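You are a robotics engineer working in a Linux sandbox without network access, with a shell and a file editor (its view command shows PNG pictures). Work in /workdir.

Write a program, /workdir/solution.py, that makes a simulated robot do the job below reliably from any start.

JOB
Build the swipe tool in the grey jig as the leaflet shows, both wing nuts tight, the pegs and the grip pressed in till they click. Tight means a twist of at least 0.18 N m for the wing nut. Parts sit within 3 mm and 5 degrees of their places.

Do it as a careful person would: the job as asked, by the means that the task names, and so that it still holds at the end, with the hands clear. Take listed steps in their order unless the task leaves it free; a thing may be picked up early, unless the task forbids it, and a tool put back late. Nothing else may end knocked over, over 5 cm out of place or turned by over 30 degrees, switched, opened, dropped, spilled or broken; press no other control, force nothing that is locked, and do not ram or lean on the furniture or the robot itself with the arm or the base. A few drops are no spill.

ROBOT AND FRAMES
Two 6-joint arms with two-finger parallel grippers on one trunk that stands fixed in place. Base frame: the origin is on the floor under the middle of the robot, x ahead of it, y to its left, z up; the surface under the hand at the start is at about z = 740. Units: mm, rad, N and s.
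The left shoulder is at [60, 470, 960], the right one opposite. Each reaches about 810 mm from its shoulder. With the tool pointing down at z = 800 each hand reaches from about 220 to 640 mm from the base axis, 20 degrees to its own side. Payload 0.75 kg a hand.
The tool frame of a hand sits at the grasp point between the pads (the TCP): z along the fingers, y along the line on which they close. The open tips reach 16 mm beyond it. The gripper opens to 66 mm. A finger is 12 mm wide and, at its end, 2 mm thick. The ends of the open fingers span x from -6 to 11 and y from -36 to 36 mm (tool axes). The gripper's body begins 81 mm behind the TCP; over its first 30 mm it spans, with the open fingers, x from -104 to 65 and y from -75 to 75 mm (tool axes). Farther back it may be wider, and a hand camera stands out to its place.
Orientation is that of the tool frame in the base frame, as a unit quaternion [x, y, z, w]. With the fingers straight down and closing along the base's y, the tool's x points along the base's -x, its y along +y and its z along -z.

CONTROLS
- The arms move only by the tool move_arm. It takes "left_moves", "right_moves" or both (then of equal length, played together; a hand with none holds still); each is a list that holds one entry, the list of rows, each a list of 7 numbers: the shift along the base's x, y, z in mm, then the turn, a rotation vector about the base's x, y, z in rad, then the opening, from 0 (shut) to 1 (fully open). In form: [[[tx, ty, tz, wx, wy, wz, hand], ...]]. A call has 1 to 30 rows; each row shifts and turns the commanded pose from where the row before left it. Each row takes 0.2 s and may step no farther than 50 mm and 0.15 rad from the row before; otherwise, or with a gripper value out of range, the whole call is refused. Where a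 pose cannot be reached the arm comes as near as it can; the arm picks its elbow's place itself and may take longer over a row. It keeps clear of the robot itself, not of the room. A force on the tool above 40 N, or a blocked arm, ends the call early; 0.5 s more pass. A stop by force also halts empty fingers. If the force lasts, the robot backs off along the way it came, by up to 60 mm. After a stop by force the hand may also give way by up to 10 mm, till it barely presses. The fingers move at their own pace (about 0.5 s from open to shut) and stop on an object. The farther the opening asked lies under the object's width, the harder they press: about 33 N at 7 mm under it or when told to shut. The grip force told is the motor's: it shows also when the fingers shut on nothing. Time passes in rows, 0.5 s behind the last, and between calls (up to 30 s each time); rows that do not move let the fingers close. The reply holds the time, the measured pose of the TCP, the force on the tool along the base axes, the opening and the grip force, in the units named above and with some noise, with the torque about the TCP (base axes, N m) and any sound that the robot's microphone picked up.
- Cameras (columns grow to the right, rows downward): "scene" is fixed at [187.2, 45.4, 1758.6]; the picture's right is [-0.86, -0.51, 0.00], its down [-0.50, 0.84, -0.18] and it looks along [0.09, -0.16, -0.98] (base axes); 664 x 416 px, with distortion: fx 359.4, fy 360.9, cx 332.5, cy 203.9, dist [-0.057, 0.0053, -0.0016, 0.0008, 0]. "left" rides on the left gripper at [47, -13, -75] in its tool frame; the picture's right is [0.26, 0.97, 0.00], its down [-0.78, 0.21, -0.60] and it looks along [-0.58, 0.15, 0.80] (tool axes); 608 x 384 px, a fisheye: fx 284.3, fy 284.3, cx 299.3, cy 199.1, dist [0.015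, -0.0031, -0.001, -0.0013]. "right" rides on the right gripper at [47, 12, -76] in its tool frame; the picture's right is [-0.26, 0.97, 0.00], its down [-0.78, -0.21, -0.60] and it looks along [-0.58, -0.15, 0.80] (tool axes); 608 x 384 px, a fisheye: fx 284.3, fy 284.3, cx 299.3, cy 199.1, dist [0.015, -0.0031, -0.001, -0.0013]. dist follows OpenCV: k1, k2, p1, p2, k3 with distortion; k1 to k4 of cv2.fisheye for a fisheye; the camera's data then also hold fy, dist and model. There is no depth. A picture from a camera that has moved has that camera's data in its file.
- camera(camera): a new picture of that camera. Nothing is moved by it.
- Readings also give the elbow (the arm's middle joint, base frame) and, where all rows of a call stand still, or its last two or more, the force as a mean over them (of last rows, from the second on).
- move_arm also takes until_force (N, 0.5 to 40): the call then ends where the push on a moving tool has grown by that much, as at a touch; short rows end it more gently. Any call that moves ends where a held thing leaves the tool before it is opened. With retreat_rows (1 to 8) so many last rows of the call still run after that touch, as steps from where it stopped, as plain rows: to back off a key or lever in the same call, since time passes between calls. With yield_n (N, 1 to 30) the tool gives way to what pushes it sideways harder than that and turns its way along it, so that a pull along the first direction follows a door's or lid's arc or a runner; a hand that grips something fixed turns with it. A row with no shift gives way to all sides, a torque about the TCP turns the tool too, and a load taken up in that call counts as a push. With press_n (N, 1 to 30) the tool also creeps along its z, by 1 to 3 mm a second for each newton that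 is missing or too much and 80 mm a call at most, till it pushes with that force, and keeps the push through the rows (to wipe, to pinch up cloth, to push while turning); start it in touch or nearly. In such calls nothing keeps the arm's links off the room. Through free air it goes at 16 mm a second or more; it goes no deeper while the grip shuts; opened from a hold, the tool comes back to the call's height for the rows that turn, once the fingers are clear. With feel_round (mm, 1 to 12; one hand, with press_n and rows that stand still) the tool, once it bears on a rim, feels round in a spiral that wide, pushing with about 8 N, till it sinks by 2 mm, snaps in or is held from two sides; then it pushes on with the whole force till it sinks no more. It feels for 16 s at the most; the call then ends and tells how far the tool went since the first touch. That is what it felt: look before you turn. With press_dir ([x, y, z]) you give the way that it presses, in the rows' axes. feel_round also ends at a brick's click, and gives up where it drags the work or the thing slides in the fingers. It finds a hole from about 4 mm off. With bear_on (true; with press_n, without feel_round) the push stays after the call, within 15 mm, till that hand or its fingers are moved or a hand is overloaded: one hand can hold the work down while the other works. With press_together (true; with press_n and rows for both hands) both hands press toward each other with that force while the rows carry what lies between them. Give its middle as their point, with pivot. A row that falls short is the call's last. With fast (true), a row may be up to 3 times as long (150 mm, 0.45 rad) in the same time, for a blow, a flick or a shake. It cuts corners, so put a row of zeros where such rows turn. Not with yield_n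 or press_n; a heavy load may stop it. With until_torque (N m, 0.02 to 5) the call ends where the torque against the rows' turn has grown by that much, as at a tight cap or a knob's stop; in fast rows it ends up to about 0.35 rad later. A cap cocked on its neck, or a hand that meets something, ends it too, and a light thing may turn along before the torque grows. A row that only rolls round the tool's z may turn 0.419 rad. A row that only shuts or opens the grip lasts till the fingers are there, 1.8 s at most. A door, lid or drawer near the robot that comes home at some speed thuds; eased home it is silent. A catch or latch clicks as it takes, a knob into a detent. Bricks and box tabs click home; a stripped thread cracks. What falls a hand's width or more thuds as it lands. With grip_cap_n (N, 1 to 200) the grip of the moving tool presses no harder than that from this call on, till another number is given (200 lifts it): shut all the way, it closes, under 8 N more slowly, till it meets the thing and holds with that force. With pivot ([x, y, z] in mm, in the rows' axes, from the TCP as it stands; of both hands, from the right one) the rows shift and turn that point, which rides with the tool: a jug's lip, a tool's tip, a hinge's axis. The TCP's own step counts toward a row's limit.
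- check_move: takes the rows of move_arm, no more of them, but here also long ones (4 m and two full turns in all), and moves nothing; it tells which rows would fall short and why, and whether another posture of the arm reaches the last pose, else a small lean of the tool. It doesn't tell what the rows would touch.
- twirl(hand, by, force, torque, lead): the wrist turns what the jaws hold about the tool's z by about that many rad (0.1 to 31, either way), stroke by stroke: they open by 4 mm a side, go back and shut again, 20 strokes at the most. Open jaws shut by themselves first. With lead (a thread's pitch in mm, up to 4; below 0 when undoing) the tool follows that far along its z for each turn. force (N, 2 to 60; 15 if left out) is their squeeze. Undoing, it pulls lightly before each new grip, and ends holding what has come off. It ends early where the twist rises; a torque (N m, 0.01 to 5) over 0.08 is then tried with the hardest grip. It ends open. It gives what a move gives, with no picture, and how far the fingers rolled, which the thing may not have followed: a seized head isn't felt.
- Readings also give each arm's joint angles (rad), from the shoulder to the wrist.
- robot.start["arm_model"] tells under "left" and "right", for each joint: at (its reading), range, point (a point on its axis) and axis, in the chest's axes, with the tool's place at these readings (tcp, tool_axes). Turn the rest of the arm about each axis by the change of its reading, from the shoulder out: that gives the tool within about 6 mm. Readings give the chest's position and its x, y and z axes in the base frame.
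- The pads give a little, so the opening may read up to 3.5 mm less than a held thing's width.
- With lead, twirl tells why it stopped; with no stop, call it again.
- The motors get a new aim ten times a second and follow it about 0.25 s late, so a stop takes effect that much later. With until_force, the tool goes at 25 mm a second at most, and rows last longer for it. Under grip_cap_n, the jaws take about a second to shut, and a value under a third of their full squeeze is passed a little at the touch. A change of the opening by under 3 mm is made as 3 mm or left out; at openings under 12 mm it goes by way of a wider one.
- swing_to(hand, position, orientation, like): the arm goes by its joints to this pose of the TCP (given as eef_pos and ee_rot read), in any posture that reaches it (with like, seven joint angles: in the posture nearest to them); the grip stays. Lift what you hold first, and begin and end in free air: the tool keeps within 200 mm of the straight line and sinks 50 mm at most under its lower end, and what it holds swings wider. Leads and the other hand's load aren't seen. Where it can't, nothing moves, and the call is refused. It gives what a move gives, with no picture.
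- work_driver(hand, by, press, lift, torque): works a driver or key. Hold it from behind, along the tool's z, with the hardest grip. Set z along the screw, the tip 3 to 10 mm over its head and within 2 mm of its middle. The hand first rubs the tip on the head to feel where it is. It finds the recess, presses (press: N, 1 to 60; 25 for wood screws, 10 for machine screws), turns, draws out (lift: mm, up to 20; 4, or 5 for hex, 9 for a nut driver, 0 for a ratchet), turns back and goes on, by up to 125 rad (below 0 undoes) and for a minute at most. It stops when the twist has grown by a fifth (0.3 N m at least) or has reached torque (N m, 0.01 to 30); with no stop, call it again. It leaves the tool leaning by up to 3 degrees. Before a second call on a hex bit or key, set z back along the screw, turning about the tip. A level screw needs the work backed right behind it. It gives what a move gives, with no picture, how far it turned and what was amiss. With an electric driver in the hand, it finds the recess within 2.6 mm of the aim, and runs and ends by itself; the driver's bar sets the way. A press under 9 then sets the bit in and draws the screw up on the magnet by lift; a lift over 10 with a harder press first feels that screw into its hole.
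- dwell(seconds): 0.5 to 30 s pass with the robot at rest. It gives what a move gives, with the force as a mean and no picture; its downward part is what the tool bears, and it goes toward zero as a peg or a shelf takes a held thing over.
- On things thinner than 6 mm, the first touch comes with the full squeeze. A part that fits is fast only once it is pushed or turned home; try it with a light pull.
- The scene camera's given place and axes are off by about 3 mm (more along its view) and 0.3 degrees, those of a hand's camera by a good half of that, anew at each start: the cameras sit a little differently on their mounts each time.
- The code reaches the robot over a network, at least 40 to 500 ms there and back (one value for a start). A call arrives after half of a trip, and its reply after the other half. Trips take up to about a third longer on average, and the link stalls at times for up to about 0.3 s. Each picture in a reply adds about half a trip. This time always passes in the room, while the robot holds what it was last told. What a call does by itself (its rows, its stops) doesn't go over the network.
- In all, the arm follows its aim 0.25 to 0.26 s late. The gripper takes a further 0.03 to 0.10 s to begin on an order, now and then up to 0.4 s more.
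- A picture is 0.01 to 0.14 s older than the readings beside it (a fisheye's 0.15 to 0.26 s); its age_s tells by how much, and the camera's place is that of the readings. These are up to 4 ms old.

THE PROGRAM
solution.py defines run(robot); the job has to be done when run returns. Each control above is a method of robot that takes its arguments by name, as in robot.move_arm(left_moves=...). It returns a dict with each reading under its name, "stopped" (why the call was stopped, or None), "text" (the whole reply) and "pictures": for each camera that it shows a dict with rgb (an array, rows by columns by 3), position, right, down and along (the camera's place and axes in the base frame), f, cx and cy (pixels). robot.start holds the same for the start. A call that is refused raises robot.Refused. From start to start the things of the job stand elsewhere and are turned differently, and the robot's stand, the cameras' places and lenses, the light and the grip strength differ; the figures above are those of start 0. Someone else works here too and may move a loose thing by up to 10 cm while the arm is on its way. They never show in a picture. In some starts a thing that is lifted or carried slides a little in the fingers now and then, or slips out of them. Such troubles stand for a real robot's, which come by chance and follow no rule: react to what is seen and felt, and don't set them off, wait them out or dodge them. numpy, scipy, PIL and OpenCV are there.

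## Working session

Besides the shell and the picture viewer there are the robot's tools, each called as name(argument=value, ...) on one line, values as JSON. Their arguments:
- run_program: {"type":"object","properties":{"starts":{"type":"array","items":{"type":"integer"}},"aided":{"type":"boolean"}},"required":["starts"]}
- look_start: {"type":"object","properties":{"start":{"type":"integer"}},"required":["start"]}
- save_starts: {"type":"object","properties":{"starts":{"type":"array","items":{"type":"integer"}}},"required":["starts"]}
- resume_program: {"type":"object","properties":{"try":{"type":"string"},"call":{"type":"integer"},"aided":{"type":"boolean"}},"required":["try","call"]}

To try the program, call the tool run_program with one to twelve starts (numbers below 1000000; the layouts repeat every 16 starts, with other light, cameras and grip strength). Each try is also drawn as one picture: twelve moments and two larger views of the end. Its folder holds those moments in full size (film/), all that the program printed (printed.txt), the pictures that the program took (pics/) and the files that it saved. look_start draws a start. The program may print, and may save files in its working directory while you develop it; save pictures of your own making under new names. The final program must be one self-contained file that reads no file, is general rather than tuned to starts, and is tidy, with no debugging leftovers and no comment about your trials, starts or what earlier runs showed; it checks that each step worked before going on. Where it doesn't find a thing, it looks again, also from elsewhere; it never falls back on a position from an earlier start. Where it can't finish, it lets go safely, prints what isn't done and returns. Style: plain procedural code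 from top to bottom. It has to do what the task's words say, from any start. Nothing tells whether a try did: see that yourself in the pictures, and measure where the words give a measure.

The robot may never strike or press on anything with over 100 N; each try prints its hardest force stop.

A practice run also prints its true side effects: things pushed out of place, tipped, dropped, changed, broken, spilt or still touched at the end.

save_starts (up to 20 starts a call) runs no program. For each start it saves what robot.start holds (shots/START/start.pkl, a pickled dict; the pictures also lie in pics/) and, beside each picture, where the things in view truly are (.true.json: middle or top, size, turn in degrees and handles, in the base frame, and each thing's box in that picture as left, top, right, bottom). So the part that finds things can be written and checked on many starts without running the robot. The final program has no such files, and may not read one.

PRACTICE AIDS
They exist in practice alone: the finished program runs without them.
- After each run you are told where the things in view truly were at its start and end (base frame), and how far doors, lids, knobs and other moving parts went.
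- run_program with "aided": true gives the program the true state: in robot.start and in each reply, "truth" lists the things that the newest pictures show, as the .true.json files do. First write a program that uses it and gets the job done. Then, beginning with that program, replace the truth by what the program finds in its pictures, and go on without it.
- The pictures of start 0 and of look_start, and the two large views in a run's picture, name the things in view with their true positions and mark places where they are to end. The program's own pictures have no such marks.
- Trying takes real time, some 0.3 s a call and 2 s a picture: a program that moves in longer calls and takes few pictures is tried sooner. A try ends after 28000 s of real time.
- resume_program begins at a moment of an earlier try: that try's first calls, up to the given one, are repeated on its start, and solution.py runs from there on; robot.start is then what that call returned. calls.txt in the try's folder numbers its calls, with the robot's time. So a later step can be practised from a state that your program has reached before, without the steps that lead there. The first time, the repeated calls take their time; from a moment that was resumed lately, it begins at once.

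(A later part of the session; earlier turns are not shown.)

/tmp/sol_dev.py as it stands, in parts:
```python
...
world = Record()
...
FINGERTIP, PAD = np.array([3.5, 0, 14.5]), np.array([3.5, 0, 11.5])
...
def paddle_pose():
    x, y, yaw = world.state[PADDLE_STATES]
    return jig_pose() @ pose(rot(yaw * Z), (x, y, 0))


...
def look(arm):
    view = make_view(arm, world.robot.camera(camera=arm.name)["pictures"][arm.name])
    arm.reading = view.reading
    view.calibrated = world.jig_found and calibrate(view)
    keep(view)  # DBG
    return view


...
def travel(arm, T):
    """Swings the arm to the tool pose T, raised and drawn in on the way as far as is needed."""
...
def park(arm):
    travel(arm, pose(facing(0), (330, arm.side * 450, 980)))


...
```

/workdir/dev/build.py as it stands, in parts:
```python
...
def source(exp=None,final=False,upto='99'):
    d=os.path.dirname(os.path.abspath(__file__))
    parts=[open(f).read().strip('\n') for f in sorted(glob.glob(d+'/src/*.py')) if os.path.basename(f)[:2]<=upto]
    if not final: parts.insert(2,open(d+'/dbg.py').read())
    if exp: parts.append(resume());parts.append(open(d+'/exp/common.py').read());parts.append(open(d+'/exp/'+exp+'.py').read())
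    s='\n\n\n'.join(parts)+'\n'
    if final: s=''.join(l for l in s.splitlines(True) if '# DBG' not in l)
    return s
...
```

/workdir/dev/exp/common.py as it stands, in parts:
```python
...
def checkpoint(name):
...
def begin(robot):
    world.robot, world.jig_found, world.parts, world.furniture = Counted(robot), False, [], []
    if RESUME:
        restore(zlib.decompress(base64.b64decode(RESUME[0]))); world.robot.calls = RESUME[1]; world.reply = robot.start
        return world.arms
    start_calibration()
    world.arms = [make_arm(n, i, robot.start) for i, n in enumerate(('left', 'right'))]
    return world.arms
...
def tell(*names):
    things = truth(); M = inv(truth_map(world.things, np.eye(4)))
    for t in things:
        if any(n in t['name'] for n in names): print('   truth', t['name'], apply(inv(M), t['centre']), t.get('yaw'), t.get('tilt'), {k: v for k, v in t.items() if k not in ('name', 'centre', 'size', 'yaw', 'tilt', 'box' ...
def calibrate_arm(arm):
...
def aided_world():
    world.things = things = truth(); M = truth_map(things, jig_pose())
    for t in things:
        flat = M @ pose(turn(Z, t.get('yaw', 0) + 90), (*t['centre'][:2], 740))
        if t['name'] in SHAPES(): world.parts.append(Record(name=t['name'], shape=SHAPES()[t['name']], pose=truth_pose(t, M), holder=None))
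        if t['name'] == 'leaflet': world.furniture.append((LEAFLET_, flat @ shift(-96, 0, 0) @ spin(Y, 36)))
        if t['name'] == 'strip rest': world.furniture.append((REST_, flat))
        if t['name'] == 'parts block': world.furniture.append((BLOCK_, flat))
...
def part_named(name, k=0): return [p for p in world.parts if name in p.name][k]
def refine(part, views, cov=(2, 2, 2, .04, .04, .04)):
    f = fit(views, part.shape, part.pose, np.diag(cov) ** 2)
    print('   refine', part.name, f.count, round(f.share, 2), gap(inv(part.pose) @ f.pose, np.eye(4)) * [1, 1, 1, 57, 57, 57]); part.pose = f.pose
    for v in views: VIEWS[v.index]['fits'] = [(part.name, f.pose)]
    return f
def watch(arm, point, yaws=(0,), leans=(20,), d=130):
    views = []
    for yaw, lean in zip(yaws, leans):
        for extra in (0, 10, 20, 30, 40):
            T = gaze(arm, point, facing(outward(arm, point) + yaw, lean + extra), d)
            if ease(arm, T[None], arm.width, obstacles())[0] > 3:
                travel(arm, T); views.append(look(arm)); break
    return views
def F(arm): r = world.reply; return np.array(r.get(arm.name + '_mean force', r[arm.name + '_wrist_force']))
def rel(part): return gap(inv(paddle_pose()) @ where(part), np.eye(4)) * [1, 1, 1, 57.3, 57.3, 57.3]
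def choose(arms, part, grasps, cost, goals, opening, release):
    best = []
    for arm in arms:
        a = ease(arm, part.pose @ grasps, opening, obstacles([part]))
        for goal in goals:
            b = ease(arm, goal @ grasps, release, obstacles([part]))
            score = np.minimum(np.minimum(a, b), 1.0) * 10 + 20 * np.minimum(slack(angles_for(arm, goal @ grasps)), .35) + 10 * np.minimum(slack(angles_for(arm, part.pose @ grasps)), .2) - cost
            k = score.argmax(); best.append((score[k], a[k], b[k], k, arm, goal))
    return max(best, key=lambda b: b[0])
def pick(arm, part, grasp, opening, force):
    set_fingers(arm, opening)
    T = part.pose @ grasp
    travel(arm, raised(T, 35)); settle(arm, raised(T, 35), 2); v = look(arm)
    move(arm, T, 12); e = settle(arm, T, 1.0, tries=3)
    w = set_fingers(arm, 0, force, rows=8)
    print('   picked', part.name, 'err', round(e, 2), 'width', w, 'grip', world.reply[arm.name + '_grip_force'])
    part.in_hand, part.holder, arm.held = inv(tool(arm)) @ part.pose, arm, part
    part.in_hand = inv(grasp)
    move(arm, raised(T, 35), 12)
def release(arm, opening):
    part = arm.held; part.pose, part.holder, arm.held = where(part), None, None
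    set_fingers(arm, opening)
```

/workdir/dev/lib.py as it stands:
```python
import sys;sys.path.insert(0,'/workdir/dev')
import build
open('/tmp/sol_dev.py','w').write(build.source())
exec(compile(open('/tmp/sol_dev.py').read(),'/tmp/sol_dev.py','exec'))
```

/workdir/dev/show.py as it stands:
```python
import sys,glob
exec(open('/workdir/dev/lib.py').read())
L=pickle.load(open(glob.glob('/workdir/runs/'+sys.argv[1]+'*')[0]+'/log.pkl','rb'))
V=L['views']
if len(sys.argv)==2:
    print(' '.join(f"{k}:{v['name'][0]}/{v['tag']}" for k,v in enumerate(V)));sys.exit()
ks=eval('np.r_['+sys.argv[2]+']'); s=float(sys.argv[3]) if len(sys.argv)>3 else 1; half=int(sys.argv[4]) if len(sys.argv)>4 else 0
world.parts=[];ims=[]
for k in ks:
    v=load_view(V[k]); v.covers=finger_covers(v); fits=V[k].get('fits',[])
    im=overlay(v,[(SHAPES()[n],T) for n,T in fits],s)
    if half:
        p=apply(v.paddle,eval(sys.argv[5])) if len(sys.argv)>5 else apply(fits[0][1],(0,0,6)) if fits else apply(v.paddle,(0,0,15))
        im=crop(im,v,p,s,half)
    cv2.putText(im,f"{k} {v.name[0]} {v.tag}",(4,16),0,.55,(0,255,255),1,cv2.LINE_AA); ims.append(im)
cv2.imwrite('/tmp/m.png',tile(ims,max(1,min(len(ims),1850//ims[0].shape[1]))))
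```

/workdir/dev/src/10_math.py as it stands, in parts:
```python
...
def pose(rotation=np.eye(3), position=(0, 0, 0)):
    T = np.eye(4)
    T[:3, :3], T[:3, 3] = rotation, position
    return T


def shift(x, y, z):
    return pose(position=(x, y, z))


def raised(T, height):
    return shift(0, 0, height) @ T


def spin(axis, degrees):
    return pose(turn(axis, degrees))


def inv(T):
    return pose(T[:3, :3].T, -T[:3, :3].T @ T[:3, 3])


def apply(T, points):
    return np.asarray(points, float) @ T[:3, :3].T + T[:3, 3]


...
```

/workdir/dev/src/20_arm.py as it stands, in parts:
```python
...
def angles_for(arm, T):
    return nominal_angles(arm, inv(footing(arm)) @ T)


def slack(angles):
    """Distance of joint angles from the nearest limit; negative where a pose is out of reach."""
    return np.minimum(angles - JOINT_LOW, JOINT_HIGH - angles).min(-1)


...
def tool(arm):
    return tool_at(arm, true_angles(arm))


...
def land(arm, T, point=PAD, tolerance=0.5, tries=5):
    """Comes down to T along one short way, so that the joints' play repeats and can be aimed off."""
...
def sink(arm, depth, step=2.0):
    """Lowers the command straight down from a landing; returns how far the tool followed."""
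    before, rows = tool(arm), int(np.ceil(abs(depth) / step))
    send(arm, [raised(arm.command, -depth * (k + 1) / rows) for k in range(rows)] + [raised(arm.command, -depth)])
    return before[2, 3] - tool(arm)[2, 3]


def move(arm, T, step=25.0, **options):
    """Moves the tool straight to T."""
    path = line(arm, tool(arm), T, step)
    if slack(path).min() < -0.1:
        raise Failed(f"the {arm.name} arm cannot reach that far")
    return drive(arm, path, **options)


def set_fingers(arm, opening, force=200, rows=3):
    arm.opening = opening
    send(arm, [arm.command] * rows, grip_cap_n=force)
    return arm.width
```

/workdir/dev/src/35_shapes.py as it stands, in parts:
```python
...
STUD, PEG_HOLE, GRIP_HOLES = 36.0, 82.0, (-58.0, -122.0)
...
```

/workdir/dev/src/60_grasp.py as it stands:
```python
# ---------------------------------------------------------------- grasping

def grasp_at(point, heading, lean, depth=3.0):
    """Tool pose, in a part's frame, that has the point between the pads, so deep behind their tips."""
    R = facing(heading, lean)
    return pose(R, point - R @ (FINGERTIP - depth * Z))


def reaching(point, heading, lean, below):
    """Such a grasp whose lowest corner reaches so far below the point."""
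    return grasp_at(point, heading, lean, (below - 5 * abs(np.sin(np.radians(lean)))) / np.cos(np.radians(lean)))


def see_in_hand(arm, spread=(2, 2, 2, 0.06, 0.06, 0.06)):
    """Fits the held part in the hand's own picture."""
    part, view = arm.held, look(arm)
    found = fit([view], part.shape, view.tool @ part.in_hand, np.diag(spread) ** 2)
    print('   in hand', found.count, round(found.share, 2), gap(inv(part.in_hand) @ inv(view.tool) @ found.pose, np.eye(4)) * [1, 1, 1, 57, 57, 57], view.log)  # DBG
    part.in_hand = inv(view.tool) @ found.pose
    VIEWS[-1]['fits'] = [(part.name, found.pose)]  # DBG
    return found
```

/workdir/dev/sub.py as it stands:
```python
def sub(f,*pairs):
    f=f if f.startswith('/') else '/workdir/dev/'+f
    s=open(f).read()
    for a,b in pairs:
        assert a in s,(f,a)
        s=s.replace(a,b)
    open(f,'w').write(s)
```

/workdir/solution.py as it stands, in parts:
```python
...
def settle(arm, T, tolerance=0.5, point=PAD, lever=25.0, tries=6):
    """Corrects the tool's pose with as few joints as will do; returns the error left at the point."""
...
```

View /tmp/m.png

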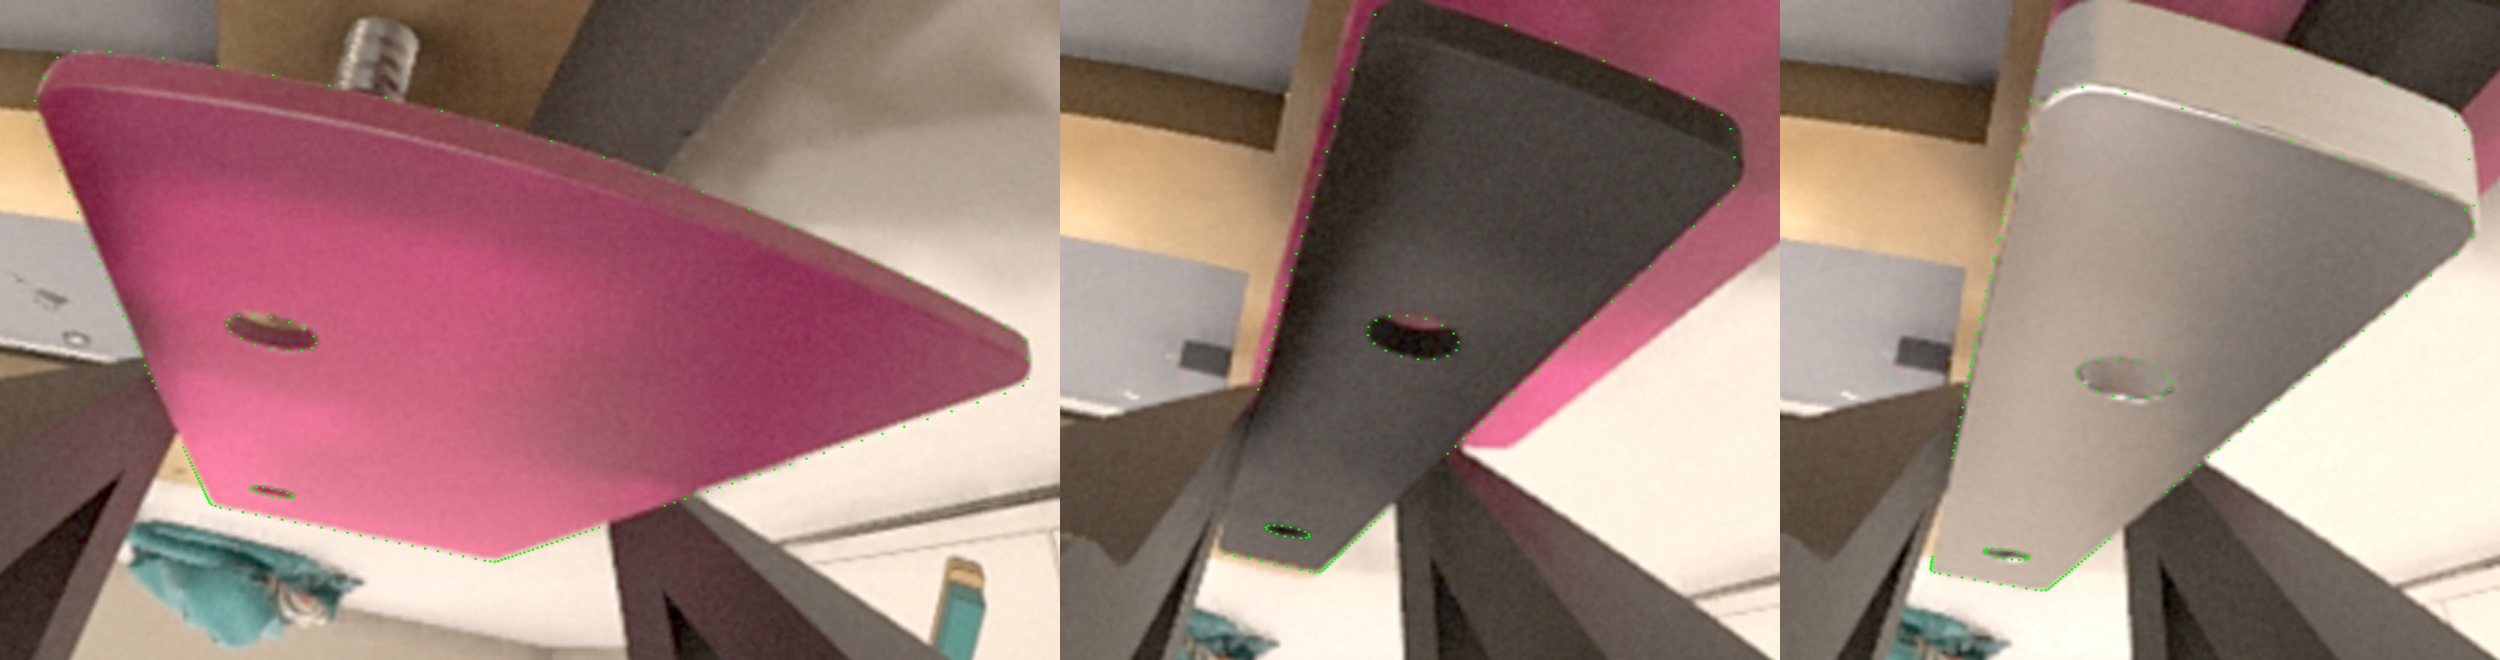

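```bash
cd /workdir/dev; python3 - <<'E'
from sub import sub
sub('exp/common.py',("""    travel(arm, raised(T, 35)); settle(arm, raised(T, 35), 2); v = look(arm)
    move(arm, T, 12); e = settle(arm, T, 1.0, tries=3)
""","""    travel(arm, raised(T, 35)); land(arm, raised(T, 22), tolerance=1.2, tries=3); v = look(arm)
    e = land(arm, T, tolerance=0.8, tries=4)
"""),("    part.in_hand = inv(grasp)\n","    part.in_hand[1, 3] = inv(grasp)[1, 3]\n"),
("20 * np.minimum(slack(angles_for(arm, goal @ grasps)), .35)","20 * np.minimum(slack(angles_for(arm, goal @ grasps)), .2)"))
sub('src/60_grasp.py',("def grasp_at(point, heading, lean, depth=3.0):","def grasp_at(point, heading, lean, depth=3.0, side=0.0):"),("(FINGERTIP - depth * Z)","(FINGERTIP + (side, 0, -depth))"))
E
cat >> exp/common.py <<'E'
def do_strips(left):
    for name, z, x, w, force in (('sheet', 0, 16, 56, 10), ('rubber', 2, 0, 20, 15), ('bar', 5, 0, 22, 25)):
        part = part_named(name); world.tag = name
        set_fingers(left, 66)
        refine(part, watch(left, part.pose[:3, 3], (30, -60, 100), (15, 15, 0), 150))
        opts = [(h, l) for h in (90, -90) for l in range(-45, 56, 5)]
        thick = part.shape.boxes[0][0][2]
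        grasps = np.array([reaching((x, 0, thick), h, l, 4.5 + thick) for h, l in opts])
        goals = [paddle_pose() @ shift(0, 0, z + 8) @ spin(Z, a) for a in ((0,) if name == 'sheet' else (0, 180))]
        s, a, b, k, arm, goal = choose([left], part, grasps, np.array([abs(l - 10) * .05 for h, l in opts]), goals, min(66, w + 16), w + 6)
        print(name, opts[k], s, a, b); goal = inv(paddle_pose()) @ goal
        pick(arm, part, grasps[k], min(66, w + 16), force)
        see_in_hand(arm, (1, 1.5, 1.5, .03, .03, .02)); sp = (.5, .7, .7, .02, .02, .01)
        at = lambda h: paddle_pose() @ raised(goal, h - z - 8) @ inv(part.in_hand)
        travel(arm, at(55)); see_in_hand(arm, sp)
        move(arm, at(36), 10); see_in_hand(arm, sp)
        for n, off in enumerate([(0, 0), (0, 0), (.7, 0), (-.7, 0), (0, .7), (0, -.7)]):
            e = land(arm, shift(*off, 0) @ at(27.5), part.in_hand[:3, 3], 0.6)
            print('  over', round(e, 2), rel(part), 'bias', arm.bias * [1, 1, 1, 1e3, 1e3, 1e3])
            d = sink(arm, 6.5); print('  down', round(d, 1), rel(part), F(arm)); see_in_hand(arm, sp)
            if rel(part)[2] < 23: break
        sink(arm, rel(part)[2] - z - 8); print('  low', rel(part), F(arm))
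        release(arm, min(66, w + 8)); move(arm, raised(tool(arm), 50)); tell(name, 'paddle')
        part.pose = paddle_pose() @ raised(goal, -8)
        if name == 'sheet': part.pose = part.pose @ shift(15, 0, 0) @ spin(Y, 12) @ shift(-15, 0, 0)
        else: part_named('sheet').pose = paddle_pose()
        checkpoint(name + '_on')
    park(left)
E
cat > exp/e13.py <<'E'
@guarded
def run(robot):
    left, right = begin(robot)
    park(left); calibrate_arm(right); park(right); calibrate_arm(left); park(left)
    aided_world()
    checkpoint('cal')
    do_strips(left)
    checkpoint('strips')
    arm = right; world.tag = 'nut'
    part = part_named('nut', 0)
    refine(part, watch(arm, apply(part.pose, (0, 0, 9)), (0, -70, 70), (15, 25, 25), 115), (1.5, 1.5, 1.5, .03, .03, .03))
    opts = [(h, l, s) for h in (0, 180) for l in range(-60, 61, 5) for s in (-1.5, 0, 1.5)]
    grasps = np.array([grasp_at((0, 0, 13), h, l, 3.5, s) for h, l, s in opts])
    goals = [paddle_pose() @ shift(0, -STUD, 22) @ spin(Z, a) for a in range(0, 180, 10)]
    s, a, b, k, arm, goal = choose([arm], part, grasps, np.array([abs(s) * .2 + (l < 0) * 3 for h, l, s in opts]), goals, 44, 38)
    print('nut', opts[k], s, a, b); goal = inv(paddle_pose()) @ goal
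    pick(arm, part, grasps[k], 44, 20); tell('nut')
    see_in_hand(arm, (1, 1, 1, .04, .06, .04)); sp = (.5, .5, .5, .02, .04, .02)
    at = lambda h: paddle_pose() @ raised(goal, h - 22) @ inv(part.in_hand)
    travel(arm, at(55)); see_in_hand(arm, sp)
    move(arm, at(36), 10); see_in_hand(arm, sp); tell('nut')
    world.goal = goal
    checkpoint('nut_over')
    for n in range(3):
        e = land(arm, at(27.5), part.in_hand[:3, 3], 0.5); print('  over', round(e, 2), rel(part))
        d = sink(arm, 6.5); print('  down', round(d, 1), rel(part), F(arm)); see_in_hand(arm, sp); tell('nut')
    print(world.reply['text'])
    checkpoint('nut_down')
E
python3 build.py e13
```

```text
1089 lines
```

run_program(starts=[0], aided=true)

```text
start 0: the program ran to its end; ended at 420 s after 229 calls; force stops 0; side effects: swipe nut is still touched; picture: runs/013_start0/film.png
truly, at the start (base frame, mm): swipe sheet middle [378.0, 221.0, 761.0], turned 2.0 degrees; rubber strip middle [380.0, 161.0, 761.0], turned 2.0 degrees; clamp bar middle [383.0, 108.0, 763.0], turned 2.0 degrees; wing nut middle [328.0, -292.0, 761.0], turned -179.0 degrees; wing nut middle [277.0, -307.0, 747.0], turned -32.0 degrees; guide peg middle [307.0, -197.0, 751.0], turned -95.0 degrees; guide peg middle [429.0, -197.0, 751.0], turned -105.0 degrees; teal grip middle [343.0, -410.0, 751.0], turned 0.0 degrees; parts block middle [390.0, -290.0, 750.0], turned -90.0 degrees; swipe paddle middle [378.0, -75.0, 768.0], turned -90.0 degrees; strip rest middle [380.0, 171.0, 750.0], turned -88.0 degrees; leaflet middle [719.0, -195.0, 873.0], turned -90.0 degrees
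truly, at the end (base frame, mm): swipe sheet middle [461.0, -76.0, 762.0], turned -90.0 degrees; rubber strip middle [445.0, -75.0, 764.0], turned -90.0 degrees; clamp bar middle [458.0, -79.0, 774.0], turned -90.0 degrees; wing nut middle [445.0, -112.0, 795.0], turned 47.0 degrees; wing nut middle [277.0, -307.0, 747.0], turned -32.0 degrees; guide peg middle [307.0, -197.0, 751.0], turned -95.0 degrees; guide peg middle [429.0, -197.0, 751.0], turned -105.0 degrees; teal grip middle [343.0, -410.0, 751.0], turned 0.0 degrees; swipe paddle middle [378.0, -75.0, 768.0], turned -90.0 degrees; parts block middle [390.0, -290.0, 750.0], turned -90.0 degrees; leaflet middle [719.0, -195.0, 873.0], turned -90.0 degrees; strip rest middle [380.0, 171.0, 750.0], turned -88.0 degrees
2.517632826650921
   picked wing nut err 0.54 width 30.8 grip 19.2
   truth wing nut [-119.5 -219.    34. ] 180.0 91 {'foot_top_z': [787.0, 801.0]}
   truth wing nut [-168.5 -232.   -13. ] -32.0 90 {'foot_top_z': [740.0, 754.0]}
   in hand 65 0.66 [-0.04  0.22  0.46 -1.02  3.09  1.24] []
   in hand 35 0.36 [-0.06 -0.01  0.05  0.55 -0.71  0.32] [(44, 1.0, 0.0)]
   in hand 39 0.39 [ 0.07  0.15  0.07  0.53 -0.44  0.23] [(42, 1.0, 1.5)]
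   truth wing nut [  0.5 -36.   48. ] 48.0 2 {'foot_top_z': [799.0, 817.0]}
   truth wing nut [-168.5 -232.   -13. ] -32.0 90 {'foot_top_z': [740.0, 754.0]}
== checkpoint nut_over call 208 t=395.0
  over 0.39 [  0.24 -35.74  27.23   0.13  -0.07 140.17]
  down 3.6 [ -0.05 -35.67  23.59   0.14   0.   140.05] [-0.9 -0.2  3.4]
   in hand 42 0.42 [ 0.08 -0.04  0.09  0.26  0.65  0.11] [(41, 0.98, 2.1)]
   truth wing nut [  0.5 -36.   35. ] 48.0 1 {'foot_top_z': [786.0, 804.0]}
   truth wing nut [-168.5 -232.   -13. ] -32.0 90 {'foot_top_z': [740.0, 754.0]}
  over 0.46 [  0.05 -35.94  28.39  -0.08   0.02 140.18]
  down 3.8 [  0.22 -35.11  24.55  -0.2   -0.32 140.21] [1.  0.6 3.9]
   in hand 42 0.43 [0.06 0.08 0.03 0.23 0.23 0.29] [(41, 0.98, 1.3)]
   truth wing nut [ -0.5 -36.   36. ] 48.0 2 {'foot_top_z': [786.0, 805.0]}
   truth wing nut [-168.5 -232.   -13. ] -32.0 90 {'foot_top_z': [740.0, 754.0]}
  over 0.48 [ -0.45 -35.9   27.28   0.09  -0.   139.92]
  down 3.8 [ -0.88 -35.94  23.53   0.29   0.19 140.03] [-1.6 -4.9  4. ]
   in hand 42 0.42 [0.06 0.12 0.11 0.12 0.29 0.02] [(41, 0.95, 0.4)]
   truth wing nut [ -0.5 -37.   35. ] 47.0 3 {'foot_top_z': [785.0, 804.0]}
   truth wing nut [-168.5 -232.   -13. ] -32.0 90 {'foot_top_z': [740.0, 754.0]}
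time_s: 419.3
left_eef_pos: [323.6, 455.1, 986.5]
left_ee_rot: [-0.032, 0.999, 0.017, 0.012]
left_wrist_force: [0.5, 0.0, 0.2]
left_torque: [-0.01, 0.01, 0.0]
left_width: 30.0
left_grip_force: 0.1
left_joint angles: [0.084, -0.291, 0.0, 2.128, -0.038, 1.29, 0.157]
left_elbow: [31.1, 472.0, 1264.1]
right_eef_pos: [437.2, -116.4, 801.8]
right_ee_rot: [0.347, 0.88, -0.133, 0.296]
right_wrist_force: [-1.6, -4.9, 4.0]
right_torque: [-0.2, 0.14, -0.24]
right_width: 30.8
right_grip_force: 18.8
right_joint angles: [0.986, 0.873, 0.0, 1.215, -0.674, 1.292, 2.009]
right_elbow: [207.9, -246.1, 1107.1]
right joints allow a turn about the tool's z of: [1.047, -5.061]
chest position: [0.1, 0.0, 959.9]
chest axes: [[1.0, 0.0, 0.0], [0.0, 1.0, 0.0], [0.0, 0.0, 1.0]]
== checkpoint nut_down call 229 t=419.3
```

```bash
cd /workdir; tail -n +21 runs/013_start0/printed.txt | cut -c1-400; python3 dev/show.py 013
```

```text
== checkpoint cal call 46 t=107.5
   refine swipe sheet 430 0.86 [ 0.45 -0.96 -0.92 -0.36 -0.93  0.42]
sheet (-90, 50) 7.930177219672096 2.17251228834707 0.7718564568237563
   picked swipe sheet err 0.79 width 55.5 grip 9.1
   in hand 147 0.86 [-0.1   0.18 -0.47  0.28  1.46 -0.  ] []
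   in hand 143 0.84 [-0.13  0.14 -0.03 -0.1  -0.44  0.14] []
   in hand 134 0.79 [ 0.01 -0.17  0.11  0.01  0.01 -0.01] [(60, 1.0, 0.9), (29, 0.76, 0.3)]
  over 0.59 [ 0.19  0.1  26.42  0.15 -0.25  0.05] bias [ 0.3  -0.87  2.14 -5.82 -2.59 -0.22]
  down 3.3 [ 0.47 -0.52 23.12 -0.02 -0.22  0.14] [-8.1  8.3  6.1]
   in hand 115 0.83 [ 0.03  0.07  0.14 -0.17  0.15 -0.04] [(62, 0.95, 1.2)]
  over 1.29 [-0.83 -0.55 29.12 -0.22  0.01 -0.13] bias [  1.48  -1.76   7.8   -9.4  -10.55  -0.01]
  down 0.0 [-0.33 -1.45 29.09 -0.57 -0.21 -0.19] [-6.6  6.8  4. ]
   in hand 137 0.81 [-0.07 -0.21 -0.16 -0.3  -0.16 -0.03] [(51, 0.85, 5.9), (30, 0.77, 0.3)]
  over 0.6 [ 0.33  0.42 27.91  0.12  0.26 -0.09] bias [ 0.6  -0.77  2.31 -4.06 -7.18 -0.08]
  down 5.2 [ 0.44  0.35 22.65  0.11  0.21  0.04] [-9.  10.7  4.9]
   in hand 118 0.86 [0.13 0.18 0.16 0.02 0.28 0.01] [(62, 0.94, 9.0)]
  low [0.22 1.1  7.76 0.29 0.62 0.04] [-11.3  11.2   5.2]
   truth swipe sheet [14.5  0.   2. ] -90.0 14 {'foot_top_z': [754.0, 770.0]}
   truth swipe paddle [-68.5   0.    8. ] -90.0 0 {'foot_top_z': [752.0, 785.0]}
== checkpoint sheet_on call 89 t=183.4
   refine rubber strip 381 0.89 [ 0.27 -1.49 -0.66 -0.1  -0.68  0.49]
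rubber (-90, 45) 11.318389951669072 5.258614280197948 3.0330108766635293
   picked rubber strip err 0.39 width 19.2 grip 12.7
   in hand 106 0.89 [-0.22  0.17 -0.46  0.05  0.11 -0.29] [(37, 0.9, 0.6)]
   in hand 104 0.87 [ 0.04 -0.13 -0.1   0.01  0.13  0.  ] [(87, 1.0, 25.4), (37, 0.88, 2.5)]
   in hand 108 0.91 [0.   0.03 0.03 0.03 0.22 0.01] [(117, 1.0, 66.4)]
  over 1.15 [ 0.38  0.89 26.29  0.24 -0.13  0.01] bias [-0.72 -0.43 -1.37  0.88  1.8  -4.01]
  down 7.6 [ 0.22  1.04 18.64  0.35  0.13  0.01] [-11.1  13.1   4.6]
   in hand 70 0.86 [ 0.05 -0.    0.01 -0.19  0.36 -0.02] [(103, 0.94, 31.5)]
  low [-0.03  1.39 10.36  0.16  0.39 -0.05] [-9.5 11.3  5. ]
   truth rubber strip [-1.5  1.   4. ] -90.0 0 {'foot_top_z': [763.0, 766.0]}
   truth swipe paddle [-68.5   0.    8. ] -90.0 0 {'foot_top_z': [752.0, 785.0]}
== checkpoint rubber_on call 120 t=242.1
   refine clamp bar 523 0.89 [ 0.44 -0.69 -1.44  0.28  0.66  0.5 ]
bar (-90, 45) 11.361770638940545 5.747598687706618 3.335311916821637
   picked clamp bar err 0.49 width 21.0 grip 23.2
   in hand 119 0.88 [-0.1  -0.03 -0.25 -0.27 -0.57 -0.01] [(54, 0.95, 1.6)]
   in hand 121 0.89 [ 0.03  0.02 -0.04 -0.    0.24  0.  ] [(58, 1.0, 2.7), (38, 0.88, 2.0)]
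   in hand 121 0.89 [ 0.03 -0.22 -0.1  -0.1   0.05 -0.03] [(118, 1.0, 3.4), (33, 0.87, 3.1)]
  over 0.73 [-0.54  0.39 26.94  0.17  0.25 -0.18] bias [ 0.19 -0.4   1.54 -5.6   2.01  2.73]
  down 3.1 [ 0.13 -1.1  23.87 -0.31  0.01 -0.23] [-11.3  12.7   6. ]
   in hand 118 0.87 [-0.04  0.06  0.05  0.08 -0.21  0.01] [(103, 0.96, 0.4)]
  over 0.83 [ 0.06 -0.28 29.06 -0.32 -0.06 -0.1 ] bias [-0.6  -0.15  2.79  1.13 -0.54 -0.26]
  down 3.0 [ 0.17 -1.36 26.05 -0.48 -0.31 -0.24] [-8.5 11.4  3.5]
   in hand 112 0.83 [ 0.01  0.17 -0.03 -0.13 -0.08 -0.01] [(105, 0.97, 4.0), (27, 0.84, 0.5)]
  over 0.47 [ 0.9  -0.05 28.34 -0.03 -0.13  0.03] bias [-0.67  0.25  1.12 -4.16  3.08  0.85]
  down 4.1 [ 1.24 -0.01 24.22 -0.19 -0.39 -0.1 ] [-9.2 10.6  4.6]
   in hand 117 0.87 [-0.   -0.13  0.03 -0.17 -0.29  0.02] [(102, 0.96, 1.5)]
  over 1.74 [ 0.59 -0.58 29.52 -0.31 -0.43 -0.21] bias [-0.63 -0.52  5.54 -3.62  0.15  2.1 ]
  down -1.0 [ 1.53 -2.27 30.54 -0.69 -0.85 -0.1 ] [-2.3  3.7  3. ]
   in hand 114 0.85 [ 0.01 -0.09 -0.05 -0.08 -0.12 -0.  ] [(101, 0.99, 0.3), (31, 0.86, 1.2)]
  over 0.61 [ 0.55  0.86 27.81 -0.06 -0.36 -0.21] bias [-1.04  0.23  2.16 -0.11  0.73  0.26]
  down 3.5 [ 0.64  0.6  24.29 -0.12 -0.44 -0.16] [-10.3  11.8   4.3]
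   in hand 124 0.91 [-0.03  0.14  0.09  0.07  0.6  -0.04] [(107, 0.96, 0.2)]
  over 2.1 [ 1.18 -1.07 30.89 -0.11 -0.13  0.08] bias [-0.41 -0.02  1.11 -3.4  -0.49  0.83]
  down 5.0 [ 1.59 -1.63 25.88 -0.2  -0.25  0.06] [-11.4  10.6   4.3]
   in hand 113 0.84 [-0.02  0.07  0.06 -0.08  0.05 -0.  ] [(100, 0.97, 0.0)]
  low [ 3.38 -4.56 23.8  -1.32 -0.62  0.29] [-9.  10.6 10.5]
   truth clamp bar [12.5 -4.  14. ] -90.0 90 {'foot_top_z': [763.0, 785.0]}
   truth swipe paddle [-67.5   0.    8. ] -90.0 0 {'foot_top_z': [752.0, 785.0]}
== checkpoint bar_on call 186 t=347.5
== checkpoint strips call 187 t=354.1
   refine wing nut 152 0.47 [-0.42  1.36 -1.37 -0.38 -1.13 -0.08]
nut (180, 45, -1.5) 15.7 1.2693882384878679 12.517632826650921
   picked wing nut err 0.54 width 30.8 grip 19.2
   truth wing nut [-119.5 -219.    34. ] 180.0 91 {'foot_top_z': [787.0, 801.0]}
   truth wing nut [-168.5 -232.   -13. ] -32.0 90 {'foot_top_z': [740.0, 754.0]}
   in hand 65 0.66 [-0.04  0.22  0.46 -1.02  3.09  1.24] []
   in hand 35 0.36 [-0.06 -0.01  0.05  0.55 -0.71  0.32] [(44, 1.0, 0.0)]
   in hand 39 0.39 [ 0.07  0.15  0.07  0.53 -0.44  0.23] [(42, 1.0, 1.5)]
   truth wing nut [  0.5 -36.   48. ] 48.0 2 {'foot_top_z': [799.0, 817.0]}
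   truth wing nut [-168.5 -232.   -13. ] -32.0 90 {'foot_top_z': [740.0, 754.0]}
== checkpoint nut_over call 208 t=395.0
  over 0.39 [  0.24 -35.74  27.23   0.13  -0.07 140.17]
  down 3.6 [ -0.05 -35.67  23.59   0.14   0.   140.05] [-0.9 -0.2  3.4]
   in hand 42 0.42 [ 0.08 -0.04  0.09  0.26  0.65  0.11] [(41, 0.98, 2.1)]
   truth wing nut [  0.5 -36.   35. ] 48.0 1 {'foot_top_z': [786.0, 804.0]}
   truth wing nut [-168.5 -232.   -13. ] -32.0 90 {'foot_top_z': [740.0, 754.0]}
  over 0.46 [  0.05 -35.94  28.39  -0.08   0.02 140.18]
  down 3.8 [  0.22 -35.11  24.55  -0.2   -0.32 140.21] [1.  0.6 3.9]
   in hand 42 0.43 [0.06 0.08 0.03 0.23 0.23 0.29] [(41, 0.98, 1.3)]
   truth wing nut [ -0.5 -36.   36. ] 48.0 2 {'foot_top_z': [786.0, 805.0]}
   truth wing nut [-168.5 -232.   -13. ] -32.0 90 {'foot_top_z': [740.0, 754.0]}
  over 0.48 [ -0.45 -35.9   27.28   0.09  -0.   139.92]
  down 3.8 [ -0.88 -35.94  23.53   0.29   0.19 140.03] [-1.6 -4.9  4. ]
   in hand 42 0.42 [0.06 0.12 0.11 0.12 0.29 0.02] [(41, 0.95, 0.4)]
   truth wing nut [ -0.5 -37.   35. ] 47.0 3 {'foot_top_z': [785.0, 804.0]}
   truth wing nut [-168.5 -232.   -13. ] -32.0 90 {'foot_top_z': [740.0, 754.0]}
time_s: 419.3
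left_eef_pos: [323.6, 455.1, 986.5]
left_ee_rot: [-0.032, 0.999, 0.017, 0.012]
left_wrist_force: [0.5, 0.0, 0.2]
left_torque: [-0.01, 0.01, 0.0]
left_width: 30.0
left_grip_force: 0.1
left_joint angles: [0.084, -0.291, 0.0, 2.128, -0.038, 1.29, 0.157]
left_elbow: [31.1, 472.0, 1264.1]
right_eef_pos: [437.2, -116.4, 801.8]
right_ee_rot: [0.347, 0.88, -0.133, 0.296]
right_wrist_force: [-1.6, -4.9, 4.0]
right_torque: [-0.2, 0.14, -0.24]
right_width: 30.8
right_grip_force: 18.8
right_joint angles: [0.986, 0.873, 0.0, 1.215, -0.674, 1.292, 2.009]
right_elbow: [207.9, -246.1, 1107.1]
right joints allow a turn about the tool's z of: [1.047, -5.061]
chest position: [0.1, 0.0, 959.9]
chest axes: [[1.0, 0.0, 0.0], [0.0, 1.0, 0.0], [0.0, 0.0, 1.0]]
== checkpoint nut_down call 229 t=419.3
0:r/ 1:r/ 2:r/ 3:r/ 4:r/ 5:r/ 6:r/ 7:r/ 8:r/ 9:r/ 10:l/ 11:l/ 12:l/ 13:l/ 14:l/ 15:l/ 16:l/ 17:l/ 18:l/ 19:l/ 20:l/sheet 21:l/sheet 22:l/sheet 23:l/sheet 24:l/sheet 25:l/sheet 26:l/sheet 27:l/sheet 28:l/sheet 29:l/sheet 30:l/rubber 31:l/rubber 32:l/rubber 33:l/rubber 34:l/rubber 35:l/rubber 36:l/rubber 37:l/rubber 38:l/bar 39:l/bar 40:l/bar 41:l/bar 42:l/bar 43:l/bar 44:l/bar 45:l/bar 46:l/bar 47:l/bar 48:l/bar 49:l/bar 50:l/bar 51:r/nut 52:r/nut 53:r/nut 54:r/nut 55:r/nut 56:r/nut 57:r/nut 58:r/nut 59:r/nut 60:r/nut
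```

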